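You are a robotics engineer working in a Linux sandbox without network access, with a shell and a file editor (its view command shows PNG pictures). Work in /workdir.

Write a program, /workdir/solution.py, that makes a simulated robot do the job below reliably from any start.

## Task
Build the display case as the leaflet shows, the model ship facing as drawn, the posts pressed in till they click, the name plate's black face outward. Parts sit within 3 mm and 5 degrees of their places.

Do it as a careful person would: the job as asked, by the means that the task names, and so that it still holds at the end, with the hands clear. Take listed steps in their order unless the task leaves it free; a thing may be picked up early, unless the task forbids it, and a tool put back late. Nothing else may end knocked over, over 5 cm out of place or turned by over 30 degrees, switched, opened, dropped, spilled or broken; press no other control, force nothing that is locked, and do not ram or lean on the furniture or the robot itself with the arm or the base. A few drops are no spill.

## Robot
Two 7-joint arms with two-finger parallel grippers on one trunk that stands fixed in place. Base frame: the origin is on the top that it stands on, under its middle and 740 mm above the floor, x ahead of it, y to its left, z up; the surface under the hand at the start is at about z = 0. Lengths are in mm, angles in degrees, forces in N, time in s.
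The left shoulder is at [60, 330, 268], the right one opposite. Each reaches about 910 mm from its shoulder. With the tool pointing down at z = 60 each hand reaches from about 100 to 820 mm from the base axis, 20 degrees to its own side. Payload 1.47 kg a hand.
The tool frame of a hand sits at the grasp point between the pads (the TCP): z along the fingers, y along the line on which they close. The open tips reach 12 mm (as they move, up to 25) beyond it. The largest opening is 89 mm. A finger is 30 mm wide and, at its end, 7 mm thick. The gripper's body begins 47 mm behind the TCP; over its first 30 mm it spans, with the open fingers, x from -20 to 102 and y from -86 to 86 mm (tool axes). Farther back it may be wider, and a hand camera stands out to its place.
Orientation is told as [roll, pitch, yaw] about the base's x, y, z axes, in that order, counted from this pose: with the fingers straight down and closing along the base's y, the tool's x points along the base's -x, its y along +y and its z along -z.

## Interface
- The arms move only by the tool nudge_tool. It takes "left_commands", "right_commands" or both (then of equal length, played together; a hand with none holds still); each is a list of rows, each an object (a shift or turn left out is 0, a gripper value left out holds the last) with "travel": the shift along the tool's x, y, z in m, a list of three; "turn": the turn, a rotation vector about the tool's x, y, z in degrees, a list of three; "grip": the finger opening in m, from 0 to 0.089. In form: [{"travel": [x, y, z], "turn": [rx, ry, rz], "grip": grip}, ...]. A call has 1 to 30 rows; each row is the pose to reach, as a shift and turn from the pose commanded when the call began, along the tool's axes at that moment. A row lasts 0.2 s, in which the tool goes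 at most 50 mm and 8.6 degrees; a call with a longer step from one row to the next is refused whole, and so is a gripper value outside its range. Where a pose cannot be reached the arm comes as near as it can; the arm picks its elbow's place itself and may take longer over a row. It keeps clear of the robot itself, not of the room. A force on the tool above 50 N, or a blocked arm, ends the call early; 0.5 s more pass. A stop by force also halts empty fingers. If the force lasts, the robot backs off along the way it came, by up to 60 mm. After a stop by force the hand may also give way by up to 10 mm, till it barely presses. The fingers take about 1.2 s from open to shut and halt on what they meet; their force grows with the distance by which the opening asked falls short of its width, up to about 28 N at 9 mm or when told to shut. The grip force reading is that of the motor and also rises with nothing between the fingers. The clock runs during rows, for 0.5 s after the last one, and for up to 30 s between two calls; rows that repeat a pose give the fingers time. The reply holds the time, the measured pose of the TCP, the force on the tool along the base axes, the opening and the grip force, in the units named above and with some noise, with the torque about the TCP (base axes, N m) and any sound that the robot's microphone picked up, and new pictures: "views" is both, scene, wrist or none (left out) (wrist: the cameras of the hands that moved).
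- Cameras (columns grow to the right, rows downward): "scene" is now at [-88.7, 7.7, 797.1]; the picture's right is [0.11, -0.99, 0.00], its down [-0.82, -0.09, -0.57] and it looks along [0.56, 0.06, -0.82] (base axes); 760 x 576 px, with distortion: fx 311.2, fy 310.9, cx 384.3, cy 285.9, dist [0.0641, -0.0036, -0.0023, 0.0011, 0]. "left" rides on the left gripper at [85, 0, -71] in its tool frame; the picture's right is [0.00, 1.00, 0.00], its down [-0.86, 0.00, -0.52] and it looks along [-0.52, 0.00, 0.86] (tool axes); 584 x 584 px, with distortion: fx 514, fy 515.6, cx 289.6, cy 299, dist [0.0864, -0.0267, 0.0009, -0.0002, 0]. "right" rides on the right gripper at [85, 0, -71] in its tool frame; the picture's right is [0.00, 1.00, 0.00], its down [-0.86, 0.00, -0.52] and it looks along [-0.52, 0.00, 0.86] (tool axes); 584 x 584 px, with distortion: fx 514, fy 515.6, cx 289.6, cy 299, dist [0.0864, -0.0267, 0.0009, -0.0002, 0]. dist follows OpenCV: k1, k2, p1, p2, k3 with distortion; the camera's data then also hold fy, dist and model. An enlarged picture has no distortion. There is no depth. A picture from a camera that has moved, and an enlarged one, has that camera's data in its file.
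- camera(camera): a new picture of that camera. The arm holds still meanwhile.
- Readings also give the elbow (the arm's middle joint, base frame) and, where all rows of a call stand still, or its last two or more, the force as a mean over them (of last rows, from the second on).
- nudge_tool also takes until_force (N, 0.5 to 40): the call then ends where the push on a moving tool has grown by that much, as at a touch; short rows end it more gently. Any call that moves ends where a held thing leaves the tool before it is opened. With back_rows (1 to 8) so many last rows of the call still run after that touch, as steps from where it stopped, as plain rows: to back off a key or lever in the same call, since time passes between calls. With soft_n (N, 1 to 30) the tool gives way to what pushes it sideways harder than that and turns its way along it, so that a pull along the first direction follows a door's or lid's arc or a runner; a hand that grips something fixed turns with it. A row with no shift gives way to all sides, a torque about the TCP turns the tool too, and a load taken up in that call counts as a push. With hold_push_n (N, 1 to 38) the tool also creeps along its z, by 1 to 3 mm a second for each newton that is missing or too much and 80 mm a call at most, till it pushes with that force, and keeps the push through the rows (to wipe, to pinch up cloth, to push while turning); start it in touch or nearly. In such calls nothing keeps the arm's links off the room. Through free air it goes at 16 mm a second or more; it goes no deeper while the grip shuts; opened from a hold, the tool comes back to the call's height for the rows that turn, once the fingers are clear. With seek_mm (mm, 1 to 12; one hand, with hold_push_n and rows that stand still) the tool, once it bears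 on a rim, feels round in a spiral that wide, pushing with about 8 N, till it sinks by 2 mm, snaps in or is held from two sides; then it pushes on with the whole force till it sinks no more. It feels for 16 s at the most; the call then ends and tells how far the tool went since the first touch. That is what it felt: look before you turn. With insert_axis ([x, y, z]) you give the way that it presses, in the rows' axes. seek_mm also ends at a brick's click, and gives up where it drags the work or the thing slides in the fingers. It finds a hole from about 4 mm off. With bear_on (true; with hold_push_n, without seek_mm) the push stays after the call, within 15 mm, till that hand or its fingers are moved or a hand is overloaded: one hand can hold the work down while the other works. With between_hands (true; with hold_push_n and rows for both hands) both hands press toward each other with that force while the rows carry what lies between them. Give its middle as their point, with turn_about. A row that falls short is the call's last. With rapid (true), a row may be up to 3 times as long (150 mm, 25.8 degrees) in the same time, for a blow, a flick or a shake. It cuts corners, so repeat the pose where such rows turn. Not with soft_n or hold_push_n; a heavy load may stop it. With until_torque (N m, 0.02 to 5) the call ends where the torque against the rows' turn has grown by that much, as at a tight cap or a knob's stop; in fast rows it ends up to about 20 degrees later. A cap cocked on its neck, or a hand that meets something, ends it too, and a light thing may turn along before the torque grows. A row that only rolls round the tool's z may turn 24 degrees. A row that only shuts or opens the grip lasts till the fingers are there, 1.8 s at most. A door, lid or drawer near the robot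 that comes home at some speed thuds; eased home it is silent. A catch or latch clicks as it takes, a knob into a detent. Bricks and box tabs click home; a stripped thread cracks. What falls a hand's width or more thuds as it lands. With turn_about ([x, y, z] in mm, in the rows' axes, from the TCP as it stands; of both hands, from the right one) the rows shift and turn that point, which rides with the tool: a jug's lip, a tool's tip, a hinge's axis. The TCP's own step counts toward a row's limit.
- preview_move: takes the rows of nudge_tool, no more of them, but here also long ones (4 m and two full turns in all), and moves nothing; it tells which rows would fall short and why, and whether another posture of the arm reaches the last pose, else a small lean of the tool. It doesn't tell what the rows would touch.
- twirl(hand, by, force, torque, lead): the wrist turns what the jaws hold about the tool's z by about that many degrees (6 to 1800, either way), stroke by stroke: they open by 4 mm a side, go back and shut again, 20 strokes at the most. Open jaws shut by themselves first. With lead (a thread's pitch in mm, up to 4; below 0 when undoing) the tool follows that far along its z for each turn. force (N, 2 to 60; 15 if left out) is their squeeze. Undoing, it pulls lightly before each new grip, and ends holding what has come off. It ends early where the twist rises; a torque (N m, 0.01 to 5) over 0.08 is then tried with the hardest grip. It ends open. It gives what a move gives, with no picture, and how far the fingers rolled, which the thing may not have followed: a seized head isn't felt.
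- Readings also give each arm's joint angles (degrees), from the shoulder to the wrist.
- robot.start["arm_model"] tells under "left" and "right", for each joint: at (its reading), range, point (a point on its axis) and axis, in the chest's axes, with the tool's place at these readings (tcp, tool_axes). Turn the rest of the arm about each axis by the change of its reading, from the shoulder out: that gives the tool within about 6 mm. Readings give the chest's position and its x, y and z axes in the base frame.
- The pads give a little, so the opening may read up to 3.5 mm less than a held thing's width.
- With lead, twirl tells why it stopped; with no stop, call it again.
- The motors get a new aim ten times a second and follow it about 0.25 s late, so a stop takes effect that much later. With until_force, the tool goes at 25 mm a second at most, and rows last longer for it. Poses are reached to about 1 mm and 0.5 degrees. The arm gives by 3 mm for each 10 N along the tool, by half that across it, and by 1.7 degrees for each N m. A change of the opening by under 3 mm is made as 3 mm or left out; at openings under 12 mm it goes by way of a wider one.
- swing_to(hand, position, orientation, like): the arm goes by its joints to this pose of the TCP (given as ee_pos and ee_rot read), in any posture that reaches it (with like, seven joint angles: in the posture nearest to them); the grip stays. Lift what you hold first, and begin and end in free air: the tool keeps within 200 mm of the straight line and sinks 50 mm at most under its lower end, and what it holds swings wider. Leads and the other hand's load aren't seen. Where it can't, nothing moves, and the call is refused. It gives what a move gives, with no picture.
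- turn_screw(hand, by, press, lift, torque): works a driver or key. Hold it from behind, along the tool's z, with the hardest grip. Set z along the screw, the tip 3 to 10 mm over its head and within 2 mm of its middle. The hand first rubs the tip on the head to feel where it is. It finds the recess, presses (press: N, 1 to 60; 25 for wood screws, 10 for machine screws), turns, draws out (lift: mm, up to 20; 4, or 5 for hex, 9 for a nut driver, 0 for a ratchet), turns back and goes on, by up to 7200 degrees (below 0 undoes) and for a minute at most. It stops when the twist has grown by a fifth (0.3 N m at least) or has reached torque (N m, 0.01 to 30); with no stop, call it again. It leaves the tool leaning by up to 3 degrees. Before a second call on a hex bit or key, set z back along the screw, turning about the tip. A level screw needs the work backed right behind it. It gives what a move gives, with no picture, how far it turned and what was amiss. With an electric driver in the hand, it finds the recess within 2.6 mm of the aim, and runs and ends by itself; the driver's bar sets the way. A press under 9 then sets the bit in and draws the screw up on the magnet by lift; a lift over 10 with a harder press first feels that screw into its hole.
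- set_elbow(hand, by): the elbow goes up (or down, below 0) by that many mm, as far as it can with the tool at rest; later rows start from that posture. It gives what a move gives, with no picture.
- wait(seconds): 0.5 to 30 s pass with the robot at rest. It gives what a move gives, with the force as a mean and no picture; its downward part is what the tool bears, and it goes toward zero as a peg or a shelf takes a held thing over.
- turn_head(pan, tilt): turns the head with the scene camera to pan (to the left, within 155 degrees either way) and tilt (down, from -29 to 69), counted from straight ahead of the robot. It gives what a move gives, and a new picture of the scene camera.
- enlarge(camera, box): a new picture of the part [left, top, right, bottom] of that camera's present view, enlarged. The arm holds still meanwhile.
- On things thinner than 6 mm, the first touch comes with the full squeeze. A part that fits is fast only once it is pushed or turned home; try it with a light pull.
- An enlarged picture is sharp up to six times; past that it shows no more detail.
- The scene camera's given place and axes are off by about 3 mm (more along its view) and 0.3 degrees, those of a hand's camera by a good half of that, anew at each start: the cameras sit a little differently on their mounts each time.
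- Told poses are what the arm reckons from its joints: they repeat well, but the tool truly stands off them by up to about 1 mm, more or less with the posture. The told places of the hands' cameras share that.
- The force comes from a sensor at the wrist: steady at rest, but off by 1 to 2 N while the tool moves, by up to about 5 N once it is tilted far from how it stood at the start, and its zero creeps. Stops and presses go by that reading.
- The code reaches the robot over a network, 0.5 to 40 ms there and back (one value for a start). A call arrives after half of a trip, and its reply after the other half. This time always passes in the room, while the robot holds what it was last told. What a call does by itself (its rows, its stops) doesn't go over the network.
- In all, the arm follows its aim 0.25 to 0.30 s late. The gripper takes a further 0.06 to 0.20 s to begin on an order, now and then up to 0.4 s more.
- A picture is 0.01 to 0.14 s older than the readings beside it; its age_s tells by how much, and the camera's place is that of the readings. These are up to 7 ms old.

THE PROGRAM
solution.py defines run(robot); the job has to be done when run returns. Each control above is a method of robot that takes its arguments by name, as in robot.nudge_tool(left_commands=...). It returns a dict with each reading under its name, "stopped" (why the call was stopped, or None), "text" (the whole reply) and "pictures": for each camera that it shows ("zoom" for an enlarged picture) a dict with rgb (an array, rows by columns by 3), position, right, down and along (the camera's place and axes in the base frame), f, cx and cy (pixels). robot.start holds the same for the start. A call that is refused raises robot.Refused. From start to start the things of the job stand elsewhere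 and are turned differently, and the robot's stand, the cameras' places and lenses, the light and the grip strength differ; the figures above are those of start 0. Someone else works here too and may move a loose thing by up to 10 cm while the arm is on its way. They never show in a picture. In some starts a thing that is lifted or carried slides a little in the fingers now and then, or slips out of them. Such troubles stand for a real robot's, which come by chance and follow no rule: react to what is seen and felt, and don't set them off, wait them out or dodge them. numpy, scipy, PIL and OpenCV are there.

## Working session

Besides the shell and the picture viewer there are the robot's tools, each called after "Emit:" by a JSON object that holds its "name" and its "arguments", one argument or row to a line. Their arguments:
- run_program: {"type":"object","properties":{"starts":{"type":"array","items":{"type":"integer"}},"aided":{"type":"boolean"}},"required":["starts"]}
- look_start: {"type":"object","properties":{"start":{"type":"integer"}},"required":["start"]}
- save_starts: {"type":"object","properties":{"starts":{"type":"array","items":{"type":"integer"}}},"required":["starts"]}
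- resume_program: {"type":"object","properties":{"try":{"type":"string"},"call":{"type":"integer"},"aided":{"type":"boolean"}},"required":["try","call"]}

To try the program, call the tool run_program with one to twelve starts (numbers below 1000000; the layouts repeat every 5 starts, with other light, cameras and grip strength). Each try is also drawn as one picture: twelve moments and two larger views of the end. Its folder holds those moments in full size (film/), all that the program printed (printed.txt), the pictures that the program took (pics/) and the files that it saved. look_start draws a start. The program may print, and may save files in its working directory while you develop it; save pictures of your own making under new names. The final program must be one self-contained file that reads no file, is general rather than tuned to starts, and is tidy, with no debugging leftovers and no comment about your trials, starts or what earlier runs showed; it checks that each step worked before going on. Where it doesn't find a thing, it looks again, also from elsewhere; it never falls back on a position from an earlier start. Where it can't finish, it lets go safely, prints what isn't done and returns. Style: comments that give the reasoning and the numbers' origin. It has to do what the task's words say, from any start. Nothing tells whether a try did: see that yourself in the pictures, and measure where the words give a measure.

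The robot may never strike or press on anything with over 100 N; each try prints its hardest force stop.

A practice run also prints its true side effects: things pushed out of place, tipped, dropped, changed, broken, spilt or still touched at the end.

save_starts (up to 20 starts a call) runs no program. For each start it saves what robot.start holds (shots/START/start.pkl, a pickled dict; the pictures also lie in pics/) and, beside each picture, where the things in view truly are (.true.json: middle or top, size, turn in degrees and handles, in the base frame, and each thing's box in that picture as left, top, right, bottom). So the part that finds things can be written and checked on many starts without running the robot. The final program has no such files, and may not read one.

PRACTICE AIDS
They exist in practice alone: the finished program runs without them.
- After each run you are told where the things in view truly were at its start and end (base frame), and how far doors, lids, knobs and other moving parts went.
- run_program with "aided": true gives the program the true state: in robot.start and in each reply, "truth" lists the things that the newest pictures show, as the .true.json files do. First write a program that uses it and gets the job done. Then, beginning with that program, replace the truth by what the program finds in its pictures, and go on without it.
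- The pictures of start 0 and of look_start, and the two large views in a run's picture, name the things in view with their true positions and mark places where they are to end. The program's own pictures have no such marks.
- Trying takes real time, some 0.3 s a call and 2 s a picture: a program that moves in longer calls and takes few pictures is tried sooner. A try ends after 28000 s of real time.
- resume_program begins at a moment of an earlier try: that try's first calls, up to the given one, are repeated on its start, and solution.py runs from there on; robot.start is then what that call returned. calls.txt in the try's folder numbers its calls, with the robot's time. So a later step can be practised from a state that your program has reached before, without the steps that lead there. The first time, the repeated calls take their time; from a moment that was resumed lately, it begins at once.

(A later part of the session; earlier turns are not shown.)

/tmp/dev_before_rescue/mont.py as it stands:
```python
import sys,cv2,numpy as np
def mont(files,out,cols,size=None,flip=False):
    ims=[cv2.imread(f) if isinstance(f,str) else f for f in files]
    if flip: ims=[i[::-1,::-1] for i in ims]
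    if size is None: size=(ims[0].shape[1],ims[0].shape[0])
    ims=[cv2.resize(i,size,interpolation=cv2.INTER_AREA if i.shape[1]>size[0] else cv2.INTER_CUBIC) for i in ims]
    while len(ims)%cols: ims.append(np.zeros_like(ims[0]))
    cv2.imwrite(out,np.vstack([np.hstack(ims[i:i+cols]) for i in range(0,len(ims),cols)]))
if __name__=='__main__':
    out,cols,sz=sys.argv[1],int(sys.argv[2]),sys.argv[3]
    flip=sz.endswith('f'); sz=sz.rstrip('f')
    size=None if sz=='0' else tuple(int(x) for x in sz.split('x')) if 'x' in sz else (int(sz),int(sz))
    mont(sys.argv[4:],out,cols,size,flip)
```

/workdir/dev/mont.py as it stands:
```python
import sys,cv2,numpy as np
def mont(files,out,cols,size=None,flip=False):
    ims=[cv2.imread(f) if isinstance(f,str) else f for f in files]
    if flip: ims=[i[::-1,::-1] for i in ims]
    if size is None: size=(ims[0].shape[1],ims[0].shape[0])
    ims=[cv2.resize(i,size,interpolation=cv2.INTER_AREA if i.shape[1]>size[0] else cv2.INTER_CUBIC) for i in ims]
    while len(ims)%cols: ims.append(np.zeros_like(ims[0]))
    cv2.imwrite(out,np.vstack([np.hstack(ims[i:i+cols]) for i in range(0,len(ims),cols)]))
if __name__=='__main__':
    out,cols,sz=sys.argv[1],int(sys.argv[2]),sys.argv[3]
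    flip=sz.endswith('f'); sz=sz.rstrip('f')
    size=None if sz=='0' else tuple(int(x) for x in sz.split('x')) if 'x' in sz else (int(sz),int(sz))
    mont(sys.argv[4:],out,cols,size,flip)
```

```bash
cd /workdir; for r in 021_start0 021_start3; do echo == $r; dev/lg runs/$r '^# (find|take|pass)|MISHAP|FOUND|PLAN|hunt|refit|TO|passed|short' 220 | grep -v 'short [-012]'; done
```

```text
== 021_start0
#  MISHAP dropped on purpose from 30
# find ship
#  hunt 0.54 mid [536.0,224.1,39.9] z [-0.09,-0.75,0.66]; 0.52 mid [536.1,224.3,39.9] z [-0.09,-0.74,0.66];
#  refit 6 2.5 [-0.0,0.0,-0.1,0.0,-0.6,-0.0] 0.49
#  hunt 0.13 mid [652.8,268.0,46.0] z [-0.0,0.02,1.0]; 0.13 mid [675.7,217.2,57.6] z [-0.08,0.79,0.6];
#  hunt 0.15 mid [637.9,338.8,57.7] z [-0.01,-0.16,0.99]; 0.14 mid [638.2,363.9,47.6] z [0.09,0.03,1.0];
#  hunt 0.07 mid [454.8,349.7,32.8] z [0.72,-0.15,0.68]; 0.07 mid [446.9,361.1,34.4] z [-0.21,0.27,0.94];
#  hunt 0.29 mid [359.3,256.4,51.0] z [0.29,0.01,0.96]; 0.26 mid [340.5,305.5,50.5] z [-0.06,0.02,1.0];
#  hunt 0.49 mid [536.2,224.5,39.4] z [-0.08,-0.76,0.65]; 0.46 mid [536.2,224.5,39.4] z [-0.08,-0.76,0.64];
#  refit 6 2.5 [-0.2,-0.0,0.1,-0.3,0.3,0.0] 0.49
#  hunt 0.55 mid [536.2,224.8,39.4] z [-0.09,-0.77,0.63]; 0.55 mid [536.2,224.8,39.4] z [-0.09,-0.77,0.63];
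#  refit 6 2.5 [-0.2,0.0,-0.0,-0.1,0.3,0.0] 0.53
#  FOUND ship  mid [536.1,224.8,39.4] z [-0.09,-0.77,0.63] TRUE [537.0,230.0,36.0] tilt 51
# take_up ship
#  PLAN left lean 26 w16 final at [3.0,0.0,56.0] z [-0.42,0.0,-0.91] x [0.91,-0.0,-0.42] area 325 False
205 l {'until_force': 5} n=5 [6.3,0.1,12.6] | p=[431.7,12.1,80.1] r=[0.1,-24.7,-85.4] F=[0.1,0.1,0.2] M=[0.0,0.04,0.0] w=16.0 gf=27.3 TOUCH 
206 l {'until_force': 8} n=3 [3.9,0.0,8.0] | p=[431.5,11.9,80.0] r=[0.1,-24.7,-85.4] F=[0.3,0.2,0.3] M=[-0.01,0.04,0.0] w=16.0 gf=27.8 TOUCH 
207 l {'until_force': 12} n=3 [3.9,0.0,7.9] | p=[431.1,12.1,79.6] r=[0.2,-24.7,-85.4] F=[0.2,0.2,0.4] M=[0.0,-0.02,0.01] w=16.0 gf=27.5 TOUCH 
#  MISHAP the ship stops 5 mm over its seat
221 l {'until_force': 5} n=5 [6.1,-0.2,12.6] | p=[429.2,12.3,79.7] r=[0.6,-25.4,-85.5] F=[-0.2,-0.2,0.4] M=[0.02,0.0,0.03] w=16.0 gf=28.1 TOUCH 
222 l {'until_force': 8} n=4 [4.0,-0.1,8.1] | p=[429.0,13.3,79.5] r=[0.7,-25.5,-85.5] F=[-0.1,-0.1,0.6] M=[0.02,-0.04,0.04] w=16.0 gf=28.0 TOUCH 
223 l {'until_force': 12} n=3 [3.9,-0.1,8.0] | p=[429.3,13.1,79.3] r=[0.7,-25.5,-85.6] F=[0.0,-0.1,0.3] M=[0.04,0.01,0.02] w=16.0 gf=28.4 TOUCH 
#  MISHAP the ship stops 5 mm over its seat
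237 l {'until_force': 5} n=5 [6.2,-0.2,12.5] | p=[431.2,13.7,79.8] r=[1.4,-26.1,-85.9] F=[0.4,0.0,0.4] M=[-0.02,0.04,0.0] w=16.0 gf=27.7 TOUCH 
238 l {'until_force': 8} n=4 [4.0,-0.1,8.2] | p=[431.5,13.4,79.8] r=[1.3,-26.0,-85.9] F=[0.0,0.3,0.7] M=[0.0,0.07,0.0] w=16.0 gf=28.1 TOUCH 
239 l {'until_force': 12} n=4 [4.0,-0.1,8.2] | p=[431.8,13.2,79.8] r=[1.4,-26.0,-85.9] F=[-0.2,0.0,0.6] M=[0.04,0.02,0.02] w=16.0 gf=27.7 TOUCH 
#  MISHAP the ship stops 5 mm over its seat
253 l {'until_force': 5} n=5 [6.1,-0.3,12.6] | p=[429.6,14.7,79.9] r=[1.6,-25.9,-85.6] F=[-0.4,-0.1,0.4] M=[0.03,0.01,0.03] w=16.0 gf=27.5 TOUCH 
254 l {'until_force': 8} n=4 [4.3,-0.2,8.7] | p=[430.1,14.3,79.9] r=[1.5,-25.8,-85.6] F=[-0.2,-0.1,1.0] M=[0.05,0.07,0.01] w=16.0 gf=27.7 TOUCH 
255 l {'until_force': 12} n=4 [4.3,-0.2,8.7] | p=[430.1,14.0,79.6] r=[1.4,-25.6,-85.5] F=[0.6,0.0,0.8] M=[0.03,0.07,-0.02] w=16.0 gf=28.2 TOUCH 
#  MISHAP the ship stops 5 mm over its seat
268 l {'until_force': 5} n=5 [6.0,-0.3,12.7] | p=[430.3,10.4,74.3] r=[1.5,-25.7,-85.7] F=[0.1,-0.4,0.3] M=[-0.04,-0.01,0.03] w=16.0 gf=27.7 TOUCH 
297 l {'until_force': 5} n=7 [-0.0,-0.0,19.9] | p=[394.1,-56.6,103.3] r=[0.0,0.2,94.4] F=[-0.3,0.0,0.3] M=[0.02,-0.04,0.02] w=14.0 gf=28.3 TOUCH 
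326 l {'until_force': 5} n=7 [0.0,0.0,20.0] | p=[383.8,66.0,103.6] r=[-0.1,-0.1,-175.1] F=[-0.7,-0.4,0.7] M=[0.09,-0.08,0.02] w=14.0 gf=27.7 TOUCH 
#  MISHAP dropped on purpose from 101
# find post
#  hunt 0.71 mid [389.9,262.8,23.6] z [0.63,0.77,0.0]; 0.51 mid [390.2,263.0,25.1] z [0.64,0.77,0.05];
#  refit 3 1.0 [1.3,0.6,-1.5,-2.3,-1.3,45.5] 0.17
#  refit 6 2.5 [0.2,0.3,0.0,0.2,-0.0,1.9] 0.71
#  FOUND post  mid [389.7,262.9,23.7] z [0.64,0.77,-0.0] TRUE [390.0,263.0,23.0] tilt 90
# take_up post
#  PLAN left lean 0 w14  at [0.0,17.1,37.0] z [0.0,-1.0,0.0] x [0.0,0.0,1.0] area 280 True
# pass_on post
#  TO w14 final at [0.0,0.0,92.0] z [0.0,0.0,-1.0] x [-0.0,-1.0,0.0] area 350
#  refit 3 1.5 [-1.0,0.3,0.3,-0.0,0.1,-0.3] 0.89
#  refit 3 6 [-1.1,0.3,5.2,-0.0,0.1,-0.3] 0.75
#  passed mid [499.2,-0.6,380.7] z [0.06,-0.71,0.7] TRUE [500.0,-1.0,380.0] tilt 45
412 r {'until_force': 5} n=7 [-0.2,0.0,19.9] | p=[478.4,-50.1,110.9] r=[0.0,0.1,-85.2] F=[0.5,0.5,-0.1] M=[-0.06,0.04,0.03] w=14.0 gf=27.7 TOUCH 
413 r {'until_force': 8} n=5 [-0.1,0.0,14.0] | p=[478.2,-50.0,102.5] r=[0.0,0.1,-85.2] F=[0.3,0.4,0.3] M=[-0.07,0.04,0.04] w=14.0 gf=28.1 TOUCH 
445 l {'until_force': 5} n=7 [0.2,-0.1,20.0] | p=[467.4,73.0,111.4] r=[0.3,-0.1,-175.3] F=[-0.4,-0.2,-0.2] M=[0.05,-0.04,0.02] w=14.0 gf=27.6 TOUCH 
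446 l {'until_force': 8} n=5 [0.1,-0.1,13.9] | p=[468.0,73.2,103.3] r=[0.2,0.0,-175.3] F=[0.3,0.4,0.8] M=[0.11,-0.08,0.01] w=14.0 gf=28.1 TOUCH 
477 r {'until_force': 5} n=30 [0.1,-0.1,100.1] | p=[389.4,5.2,100.2] r=[0.2,-0.1,-85.0] F=[0.6,-0.3,0.7] M=[0.0,0.08,0.05] w=2.8 gf=24.8 TOUCH 
504 r {'until_force': 5} n=30 [0.1,0.0,99.9] | p=[425.8,70.4,100.2] r=[0.1,-0.1,-175.1] F=[0.3,0.0,0.6] M=[-0.05,0.07,0.05] w=2.8 gf=25.3 TOUCH 
#  MISHAP dropped on purpose from 79
# find narrow pane
#  hunt 0.77 mid [577.5,-209.5,9.2] z [-0.98,-0.02,0.18]; 0.77 mid [577.6,-209.5,9.3] z [-0.98,-0.02,0.18];
#  refit 3 1.0 [9.1,-0.7,-1.0,-1.1,-10.9,-7.6] 0.08
#  refit 6 2.5 [0.0,-0.1,0.0,-0.0,-0.1,-0.1] 0.76
#  FOUND narrow pane  mid [577.5,-209.4,9.2] z [-0.98,-0.02,0.18] TRUE [578.0,-210.0,10.0] tilt 100
# take_up narrow pane
#  PLAN right lean 5 w77  at [0.0,13.3,64.1] z [0.0,-0.97,-0.26] x [0.0,0.26,-0.97] area 58 True
# pass_on narrow pane
#  TO w3 final at [0.0,0.0,78.0] z [0.0,0.0,-1.0] x [-1.0,0.0,0.0] area 500
#  refit 3 1.5 [-0.3,2.1,-1.6,0.7,0.0,0.7] 0.58
#  refit 3 6 [-0.3,2.1,-1.6,0.7,0.1,0.7] 0.57
#  passed mid [500.0,-2.3,379.9] z [-0.34,0.62,0.71] TRUE [500.0,-3.0,380.0] tilt 135
585 l {'until_force': 5} n=30 [0.3,-0.1,99.9] | p=[436.8,-54.3,100.1] r=[0.3,0.0,4.8] F=[-0.1,0.1,0.5] M=[0.05,-0.01,0.02] w=2.8 gf=25.0 TOUCH 
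614 r {'until_force': 5} n=30 [-0.0,0.0,100.0] | p=[472.9,11.7,100.1] r=[-0.1,-0.1,-85.2] F=[0.8,0.3,0.2] M=[-0.01,0.05,0.05] w=2.8 gf=25.1 TOUCH 
643 l {'until_force': 5} n=5 [-0.0,0.0,15.0] | p=[431.1,7.4,144.8] r=[0.1,0.0,-175.3] F=[-0.8,0.0,0.4] M=[0.13,-0.05,0.02] w=22.0 gf=27.9 TOUCH 
#  MISHAP dropped on purpose from 91
# find name plate
#  hunt 0.88 mid [510.6,-242.0,6.5] z [-1.0,0.0,-0.01]; 0.88 mid [510.6,-242.0,6.6] z [-1.0,0.0,-0.03];
#  refit 3 1.0 [3.4,0.8,18.7,12.4,-161.4,8.5] 0.34
#  refit 6 2.5 [-0.0,0.4,-0.1,1.1,-0.0,0.1] 0.88
#  FOUND name plate  mid [510.7,-242.0,6.4] z [-1.0,0.0,0.0] TRUE [511.0,-243.0,7.0] tilt 90
# take_up name plate
#  MISHAP the name plate lies where the fingers cannot get hold of it
== 021_start3
5 r  n=19 [-0.0,-0.3,-26.6] | p=[549.5,-330.1,339.5] r=[0.1,-0.1,5.4] F=[-0.2,0.1,0.0] M=[-0.01,-0.03,0.01] w=88.7 gf=0.0  ['right hand out of reach,approached as far as the arm can: row 18 (row 18: joint 7 at its end (1
#  MISHAP dropped on purpose from 23
# find ship
#  hunt 0.85 mid [545.2,260.4,41.1] z [-0.01,0.0,1.0]; 0.82 mid [545.1,260.4,41.1] z [-0.0,0.0,1.0];
#  refit 6 2.5 [0.1,0.3,-0.1,0.3,-0.1,-0.0] 0.81
#  FOUND ship  mid [545.0,260.5,41.0] z [-0.0,0.0,1.0] TRUE [545.0,262.0,35.0] tilt 0
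# take_up ship
#  PLAN left lean 0 w16 final at [3.0,0.0,56.0] z [0.0,0.0,-1.0] x [-1.0,0.0,0.0] area 340 False
117 l {'until_force': 5} n=5 [-0.2,-0.2,13.9] | p=[400.4,38.7,72.2] r=[-0.1,0.6,96.7] F=[0.3,-0.3,0.5] M=[0.04,0.04,-0.01] w=16.0 gf=27.8 TOUCH 
146 l {'until_force': 5} n=7 [-0.1,0.1,20.1] | p=[366.7,-31.5,112.3] r=[-0.1,0.0,96.4] F=[0.1,-0.2,-0.3] M=[0.03,0.02,-0.01] w=13.9 gf=27.8 TOUCH 
147 l {'until_force': 8} n=5 [-0.0,0.0,14.9] | p=[366.8,-31.6,102.8] r=[0.0,0.0,96.4] F=[-0.4,-0.2,0.8] M=[0.06,0.06,-0.02] w=13.9 gf=28.3 TOUCH 
177 l {'until_force': 5} n=7 [-0.1,-0.1,19.9] | p=[353.0,91.4,103.3] r=[0.3,0.3,96.8] F=[-0.2,0.0,0.7] M=[0.04,0.03,-0.01] w=13.9 gf=27.5 TOUCH 
#  MISHAP dropped on purpose from 107
# find post
#  hunt 0.65 mid [349.8,390.8,7.4] z [-0.98,0.21,-0.0]; 0.45 mid [350.1,390.5,11.0] z [-0.97,0.2,0.1];
#  refit 3 1.0 [11.7,-11.6,2.4,-17.5,-6.7,54.1] 0.16
#  refit 6 2.5 [0.4,0.3,0.2,-0.0,0.0,2.2] 0.69
#  FOUND post  mid [349.5,390.4,7.7] z [-0.98,0.21,0.0] TRUE [349.0,390.0,7.0] tilt 90
# take_up post
#  PLAN left lean 0 w14  at [0.0,26.7,7.0] z [0.0,-1.0,0.0] x [0.0,-0.0,-1.0] area 93 True
# pass_on post
#  TO w14 final at [0.0,0.0,92.0] z [0.0,0.0,-1.0] x [-0.0,-1.0,0.0] area 350
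#  refit 3 1.5 [0.2,0.2,0.2,0.1,0.3,-4.6] 0.83
#  refit 3 6 [0.1,0.1,0.2,0.0,0.3,-4.5] 0.83
#  passed mid [499.6,-0.2,380.3] z [0.07,-0.71,0.7] TRUE [500.0,0.0,380.0] tilt 45
262 r {'until_force': 5} n=7 [-0.3,-0.0,20.0] | p=[450.1,-21.2,103.9] r=[0.0,-0.2,96.2] F=[0.3,-0.5,0.7] M=[-0.01,0.06,0.02] w=13.9 gf=28.2 TOUCH 
294 l {'until_force': 5} n=7 [-0.1,-0.1,20.0] | p=[435.9,101.6,103.2] r=[0.4,0.3,-173.8] F=[0.2,0.0,0.8] M=[0.02,0.0,-0.02] w=13.9 gf=27.6 TOUCH 
326 r {'until_force': 5} n=30 [-0.2,0.0,100.0] | p=[359.6,31.1,100.3] r=[-0.2,0.1,-83.8] F=[0.3,-0.8,1.1] M=[0.05,0.07,0.05] w=2.7 gf=25.2 TOUCH 
353 r {'until_force': 5} n=30 [-0.1,-0.0,99.9] | p=[394.1,96.7,99.9] r=[-0.1,0.0,-173.6] F=[-0.2,-0.3,0.8] M=[-0.01,0.04,0.03] w=2.7 gf=24.9 TOUCH 
#  MISHAP dropped on purpose from 47
# find narrow pane
#  hunt 0.78 mid [491.3,-211.1,58.9] z [0.04,-0.18,0.98]; 0.30 mid [535.2,-155.2,6.9] z [0.05,1.0,-0.0];
#  refit 3 1.0 [6.3,1.1,1.7,3.3,-10.2,0.1] 0.65
#  refit 6 2.5 [0.3,-0.3,0.1,-0.2,-0.2,-0.0] 0.75
#  FOUND narrow pane  mid [491.5,-211.0,59.0] z [0.04,-0.19,0.98] TRUE [491.0,-211.0,59.0] tilt 11
# take_up narrow pane
#  PLAN right lean 11 w3 final at [0.0,0.0,78.0] z [0.0,0.0,-1.0] x [1.0,-0.0,0.0] area 500 False
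435 r {'until_force': 5} n=30 [-0.1,0.1,100.0] | p=[408.6,-26.2,99.8] r=[-0.2,0.1,-173.8] F=[0.0,-0.3,1.0] M=[0.01,0.05,0.02] w=2.7 gf=24.5 TOUCH 
462 r {'until_force': 5} n=30 [-0.3,-0.1,100.1] | p=[443.3,39.7,99.9] r=[0.0,0.2,-83.7] F=[0.0,-0.6,0.9] M=[-0.01,0.05,0.01] w=2.7 gf=24.6 TOUCH 
491 l {'until_force': 5} n=5 [-0.1,-0.0,14.9] | p=[402.2,35.1,145.2] r=[0.1,0.2,-173.6] F=[-0.2,0.4,0.3] M=[0.11,0.03,-0.02] w=21.9 gf=28.3 TOUCH 
#  MISHAP dropped on purpose from 20
# find name plate
#  hunt 0.83 mid [548.5,-210.9,11.8] z [-0.87,0.04,0.48]; 0.83 mid [548.3,-210.9,11.9] z [0.88,-0.04,-0.48];
#  refit 3 1.0 [3.8,1.8,19.4,2.1,-163.5,18.0] 0.24
#  refit 6 2.5 [-0.1,-0.0,0.0,0.2,0.0,-0.0] 0.82
#  FOUND name plate  mid [548.4,-210.8,11.7] z [-0.88,0.04,0.48] TRUE [548.0,-210.0,12.0] tilt 118
# take_up name plate
#  MISHAP the name plate lies where the fingers cannot get hold of it
```

```bash
cd /workdir; dev/lg runs/021_start0 '.' 200 | sed -n '/take_up ship/,/MISHAP/p' | cut -c1-190; dev/lg runs/021_start0 'follow ship' | tail -9; python3 dev/mont.py /tmp/m.png 3 584 $(ls runs/021_start0/v*.png | awk -F'v' '$2+0>=196' | head -2) $(ls runs/021_start0/v*.png | tail -5 | head -1)  $(ls runs/021_start3/v*.png | tail -3)
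```

```text
# take_up ship
#  PLAN left lean 26 w16 final at [3.0,0.0,56.0] z [-0.42,0.0,-0.91] x [0.91,-0.0,-0.42] area 325 False
186 l  n=1 [0.0,0.0,0.0] g=0.03 | p=[511.1,245.7,260.0] r=[0.0,-0.2,-40.0] F=[-0.4,-0.1,0.1] M=[0.01,-0.05,0.01] w=30.0 gf=0.0  
187 swing l {'hand': 'left'} | p=[531.5,186.1,300.2] r=[0.3,25.6,-96.7] F=[-0.9,-0.6,-0.4] M=[0.1,-0.12,-0.05] w=30.0 gf=0.1  
188 l {'until_force': 6} n=20 [-83.2,-0.9,172.6] | p=[530.0,185.4,108.2] r=[-0.3,25.6,-97.0] F=[-0.8,-0.6,-0.2] M=[0.08,-0.11,-0.04] w=30.0 gf=0.1  
189 l {'until_force': 6} n=11 [0.5,1.4,54.9] | p=[534.8,209.2,59.2] r=[-0.3,25.6,-96.9] F=[-1.0,-0.8,-0.6] M=[0.13,-0.13,-0.05] w=30.0 gf=0.1  
190 l {'until_force': 4} n=4 [-0.1,-0.3,5.1] | p=[534.5,211.3,54.1] r=[-0.3,25.6,-96.9] F=[-1.1,-1.2,-0.2] M=[0.15,-0.14,-0.06] w=30.0 gf=0.1  
191 l  n=1 [0.0,0.0,0.0] g=0.0 | p=[534.8,211.1,55.1] r=[-0.2,25.6,-96.9] F=[-0.3,-1.1,1.9] M=[0.15,-0.11,-0.04] w=16.0 gf=28.3  
192 l  n=7 [13.0,-0.0,-27.1] | p=[534.6,211.3,84.8] r=[-0.3,25.6,-96.9] F=[-1.0,-0.7,-0.9] M=[0.12,-0.13,-0.05] w=16.0 gf=28.3  
193 l  n=12 [93.1,-0.2,-194.4] | p=[534.6,211.0,300.5] r=[-0.2,25.5,-96.5] F=[-1.0,-0.8,-1.0] M=[0.13,-0.14,-0.06] w=16.0 gf=28.1  
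194 swing l {'hand': 'left'} | p=[432.6,72.6,299.9] r=[0.1,-0.1,-85.4] F=[-0.2,-0.2,-0.1] M=[0.01,-0.03,0.01] w=16.0 gf=28.2  
# carry ship
195 l  n=1 [0.0,0.0,0.0] | p=[433.0,72.5,299.6] r=[0.2,0.0,-85.4] F=[-0.1,-0.4,-0.5] M=[0.05,-0.01,0.01] w=16.0 gf=27.1  
196 l  n=6 [-39.0,0.1,74.9] | p=[435.2,33.7,224.6] r=[0.0,0.2,-85.4] F=[-0.7,-0.3,-0.2] M=[0.03,-0.08,0.01] w=16.0 gf=28.2  
197 l  n=1 [-0.0,0.6,-0.4] | p=[436.4,33.9,225.5] r=[0.0,0.2,-85.3] F=[-0.5,-0.6,-0.6] M=[0.07,-0.06,0.01] w=16.0 gf=27.6  
198 wait l {'seconds': 0.8} | p=[436.3,33.9,225.6] r=[0.0,0.2,-85.3] F=[-0.6,-0.1,-0.4] M=[0.01,-0.08,0.02] w=16.0 gf=28.7  
199 camera {'camera': 'left'} 
#  follow ship [-0.2,-0.1,1.6] [0.2,-0.5,-0.0] 0.58 best 0.58
#  settle plinth [-0.3,0.3,0.0,-0.0] 0.88
200 l  n=1 [-11.9,-7.4,20.0] | p=[430.1,21.8,205.1] r=[0.0,0.2,-85.3] F=[-0.2,-0.2,-0.6] M=[0.02,-0.04,0.01] w=16.0 gf=27.5  
201 l  n=7 [-0.3,-0.4,98.3] | p=[429.4,22.3,106.9] r=[0.1,-24.3,-85.4] F=[0.2,-0.4,-0.4] M=[0.03,0.03,0.01] w=16.0 gf=28.0  
202 wait l {'seconds': 0.8} | p=[429.2,22.0,107.1] r=[0.1,-24.2,-85.4] F=[0.1,-0.2,-0.5] M=[0.0,0.02,0.01] w=16.0 gf=27.7  
203 camera {'camera': 'left'} 
#  follow ship [-0.8,-0.3,1.7] [0.2,0.3,-0.2] 0.53 best 0.60
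#  fit still_there [0.0,-0.3,0.1,0.0,0.0,0.0] 1.00
204 l {'until_force': 4} n=5 [0.5,0.4,23.4] | p=[430.4,11.8,85.5] r=[0.1,-24.7,-85.4] F=[0.0,-0.2,-0.5] M=[0.01,0.01,0.02] w=16.0 gf=27.8  
# insert ship
205 l {'until_force': 5} n=5 [6.3,0.1,12.6] | p=[431.7,12.1,80.1] r=[0.1,-24.7,-85.4] F=[0.1,0.1,0.2] M=[0.0,0.04,0.0] w=16.0 gf=27.3 TOUCH 
206 l {'until_force': 8} n=3 [3.9,0.0,8.0] | p=[431.5,11.9,80.0] r=[0.1,-24.7,-85.4] F=[0.3,0.2,0.3] M=[-0.01,0.04,0.0] w=16.0 gf=27.8 TOUCH 
207 l {'until_force': 12} n=3 [3.9,0.0,7.9] | p=[431.1,12.1,79.6] r=[0.2,-24.7,-85.4] F=[0.2,0.2,0.4] M=[0.0,-0.02,0.01] w=16.0 gf=27.5 TOUCH 
208 wait l {'seconds': 0.8} | p=[431.1,12.0,79.6] r=[0.1,-24.7,-85.4] F=[-0.1,0.0,0.0] M=[0.0,-0.04,0.02] w=16.0 gf=27.8  
209 camera {'camera': 'left'} 
#  follow ship [0.5,-0.2,-0.8] [0.2,0.9,-0.0] 0.52 best 0.52
#  MISHAP the ship stops 5 mm over its seat
#  follow ship [0.2,-0.2,-0.3] [0.3,0.3,0.0] 0.57 best 0.57
#  follow ship [0.6,0.2,-1.4] [0.0,-0.2,0.1] 0.54 best 0.59
#  follow ship [-1.0,-0.2,1.8] [0.0,0.1,-0.1] 0.41 best 0.56
#  follow ship [-0.0,0.0,0.3] [-0.0,0.2,-0.1] 0.50 best 0.54
#  follow ship [-0.9,-0.2,1.1] [0.2,-0.5,-0.1] 0.53 best 0.54
#  follow ship [1.3,0.2,-2.1] [-0.1,0.4,0.0] 0.46 best 0.60
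#  follow ship [-0.4,-0.2,0.5] [0.1,0.0,0.1] 0.55 best 0.58
#  follow ship [0.6,0.3,-1.5] [-0.1,-0.2,0.1] 0.52 best 0.55
#  follow ship [-0.4,-0.0,0.5] [-0.1,-0.6,-0.1] 0.39 best 0.56
```

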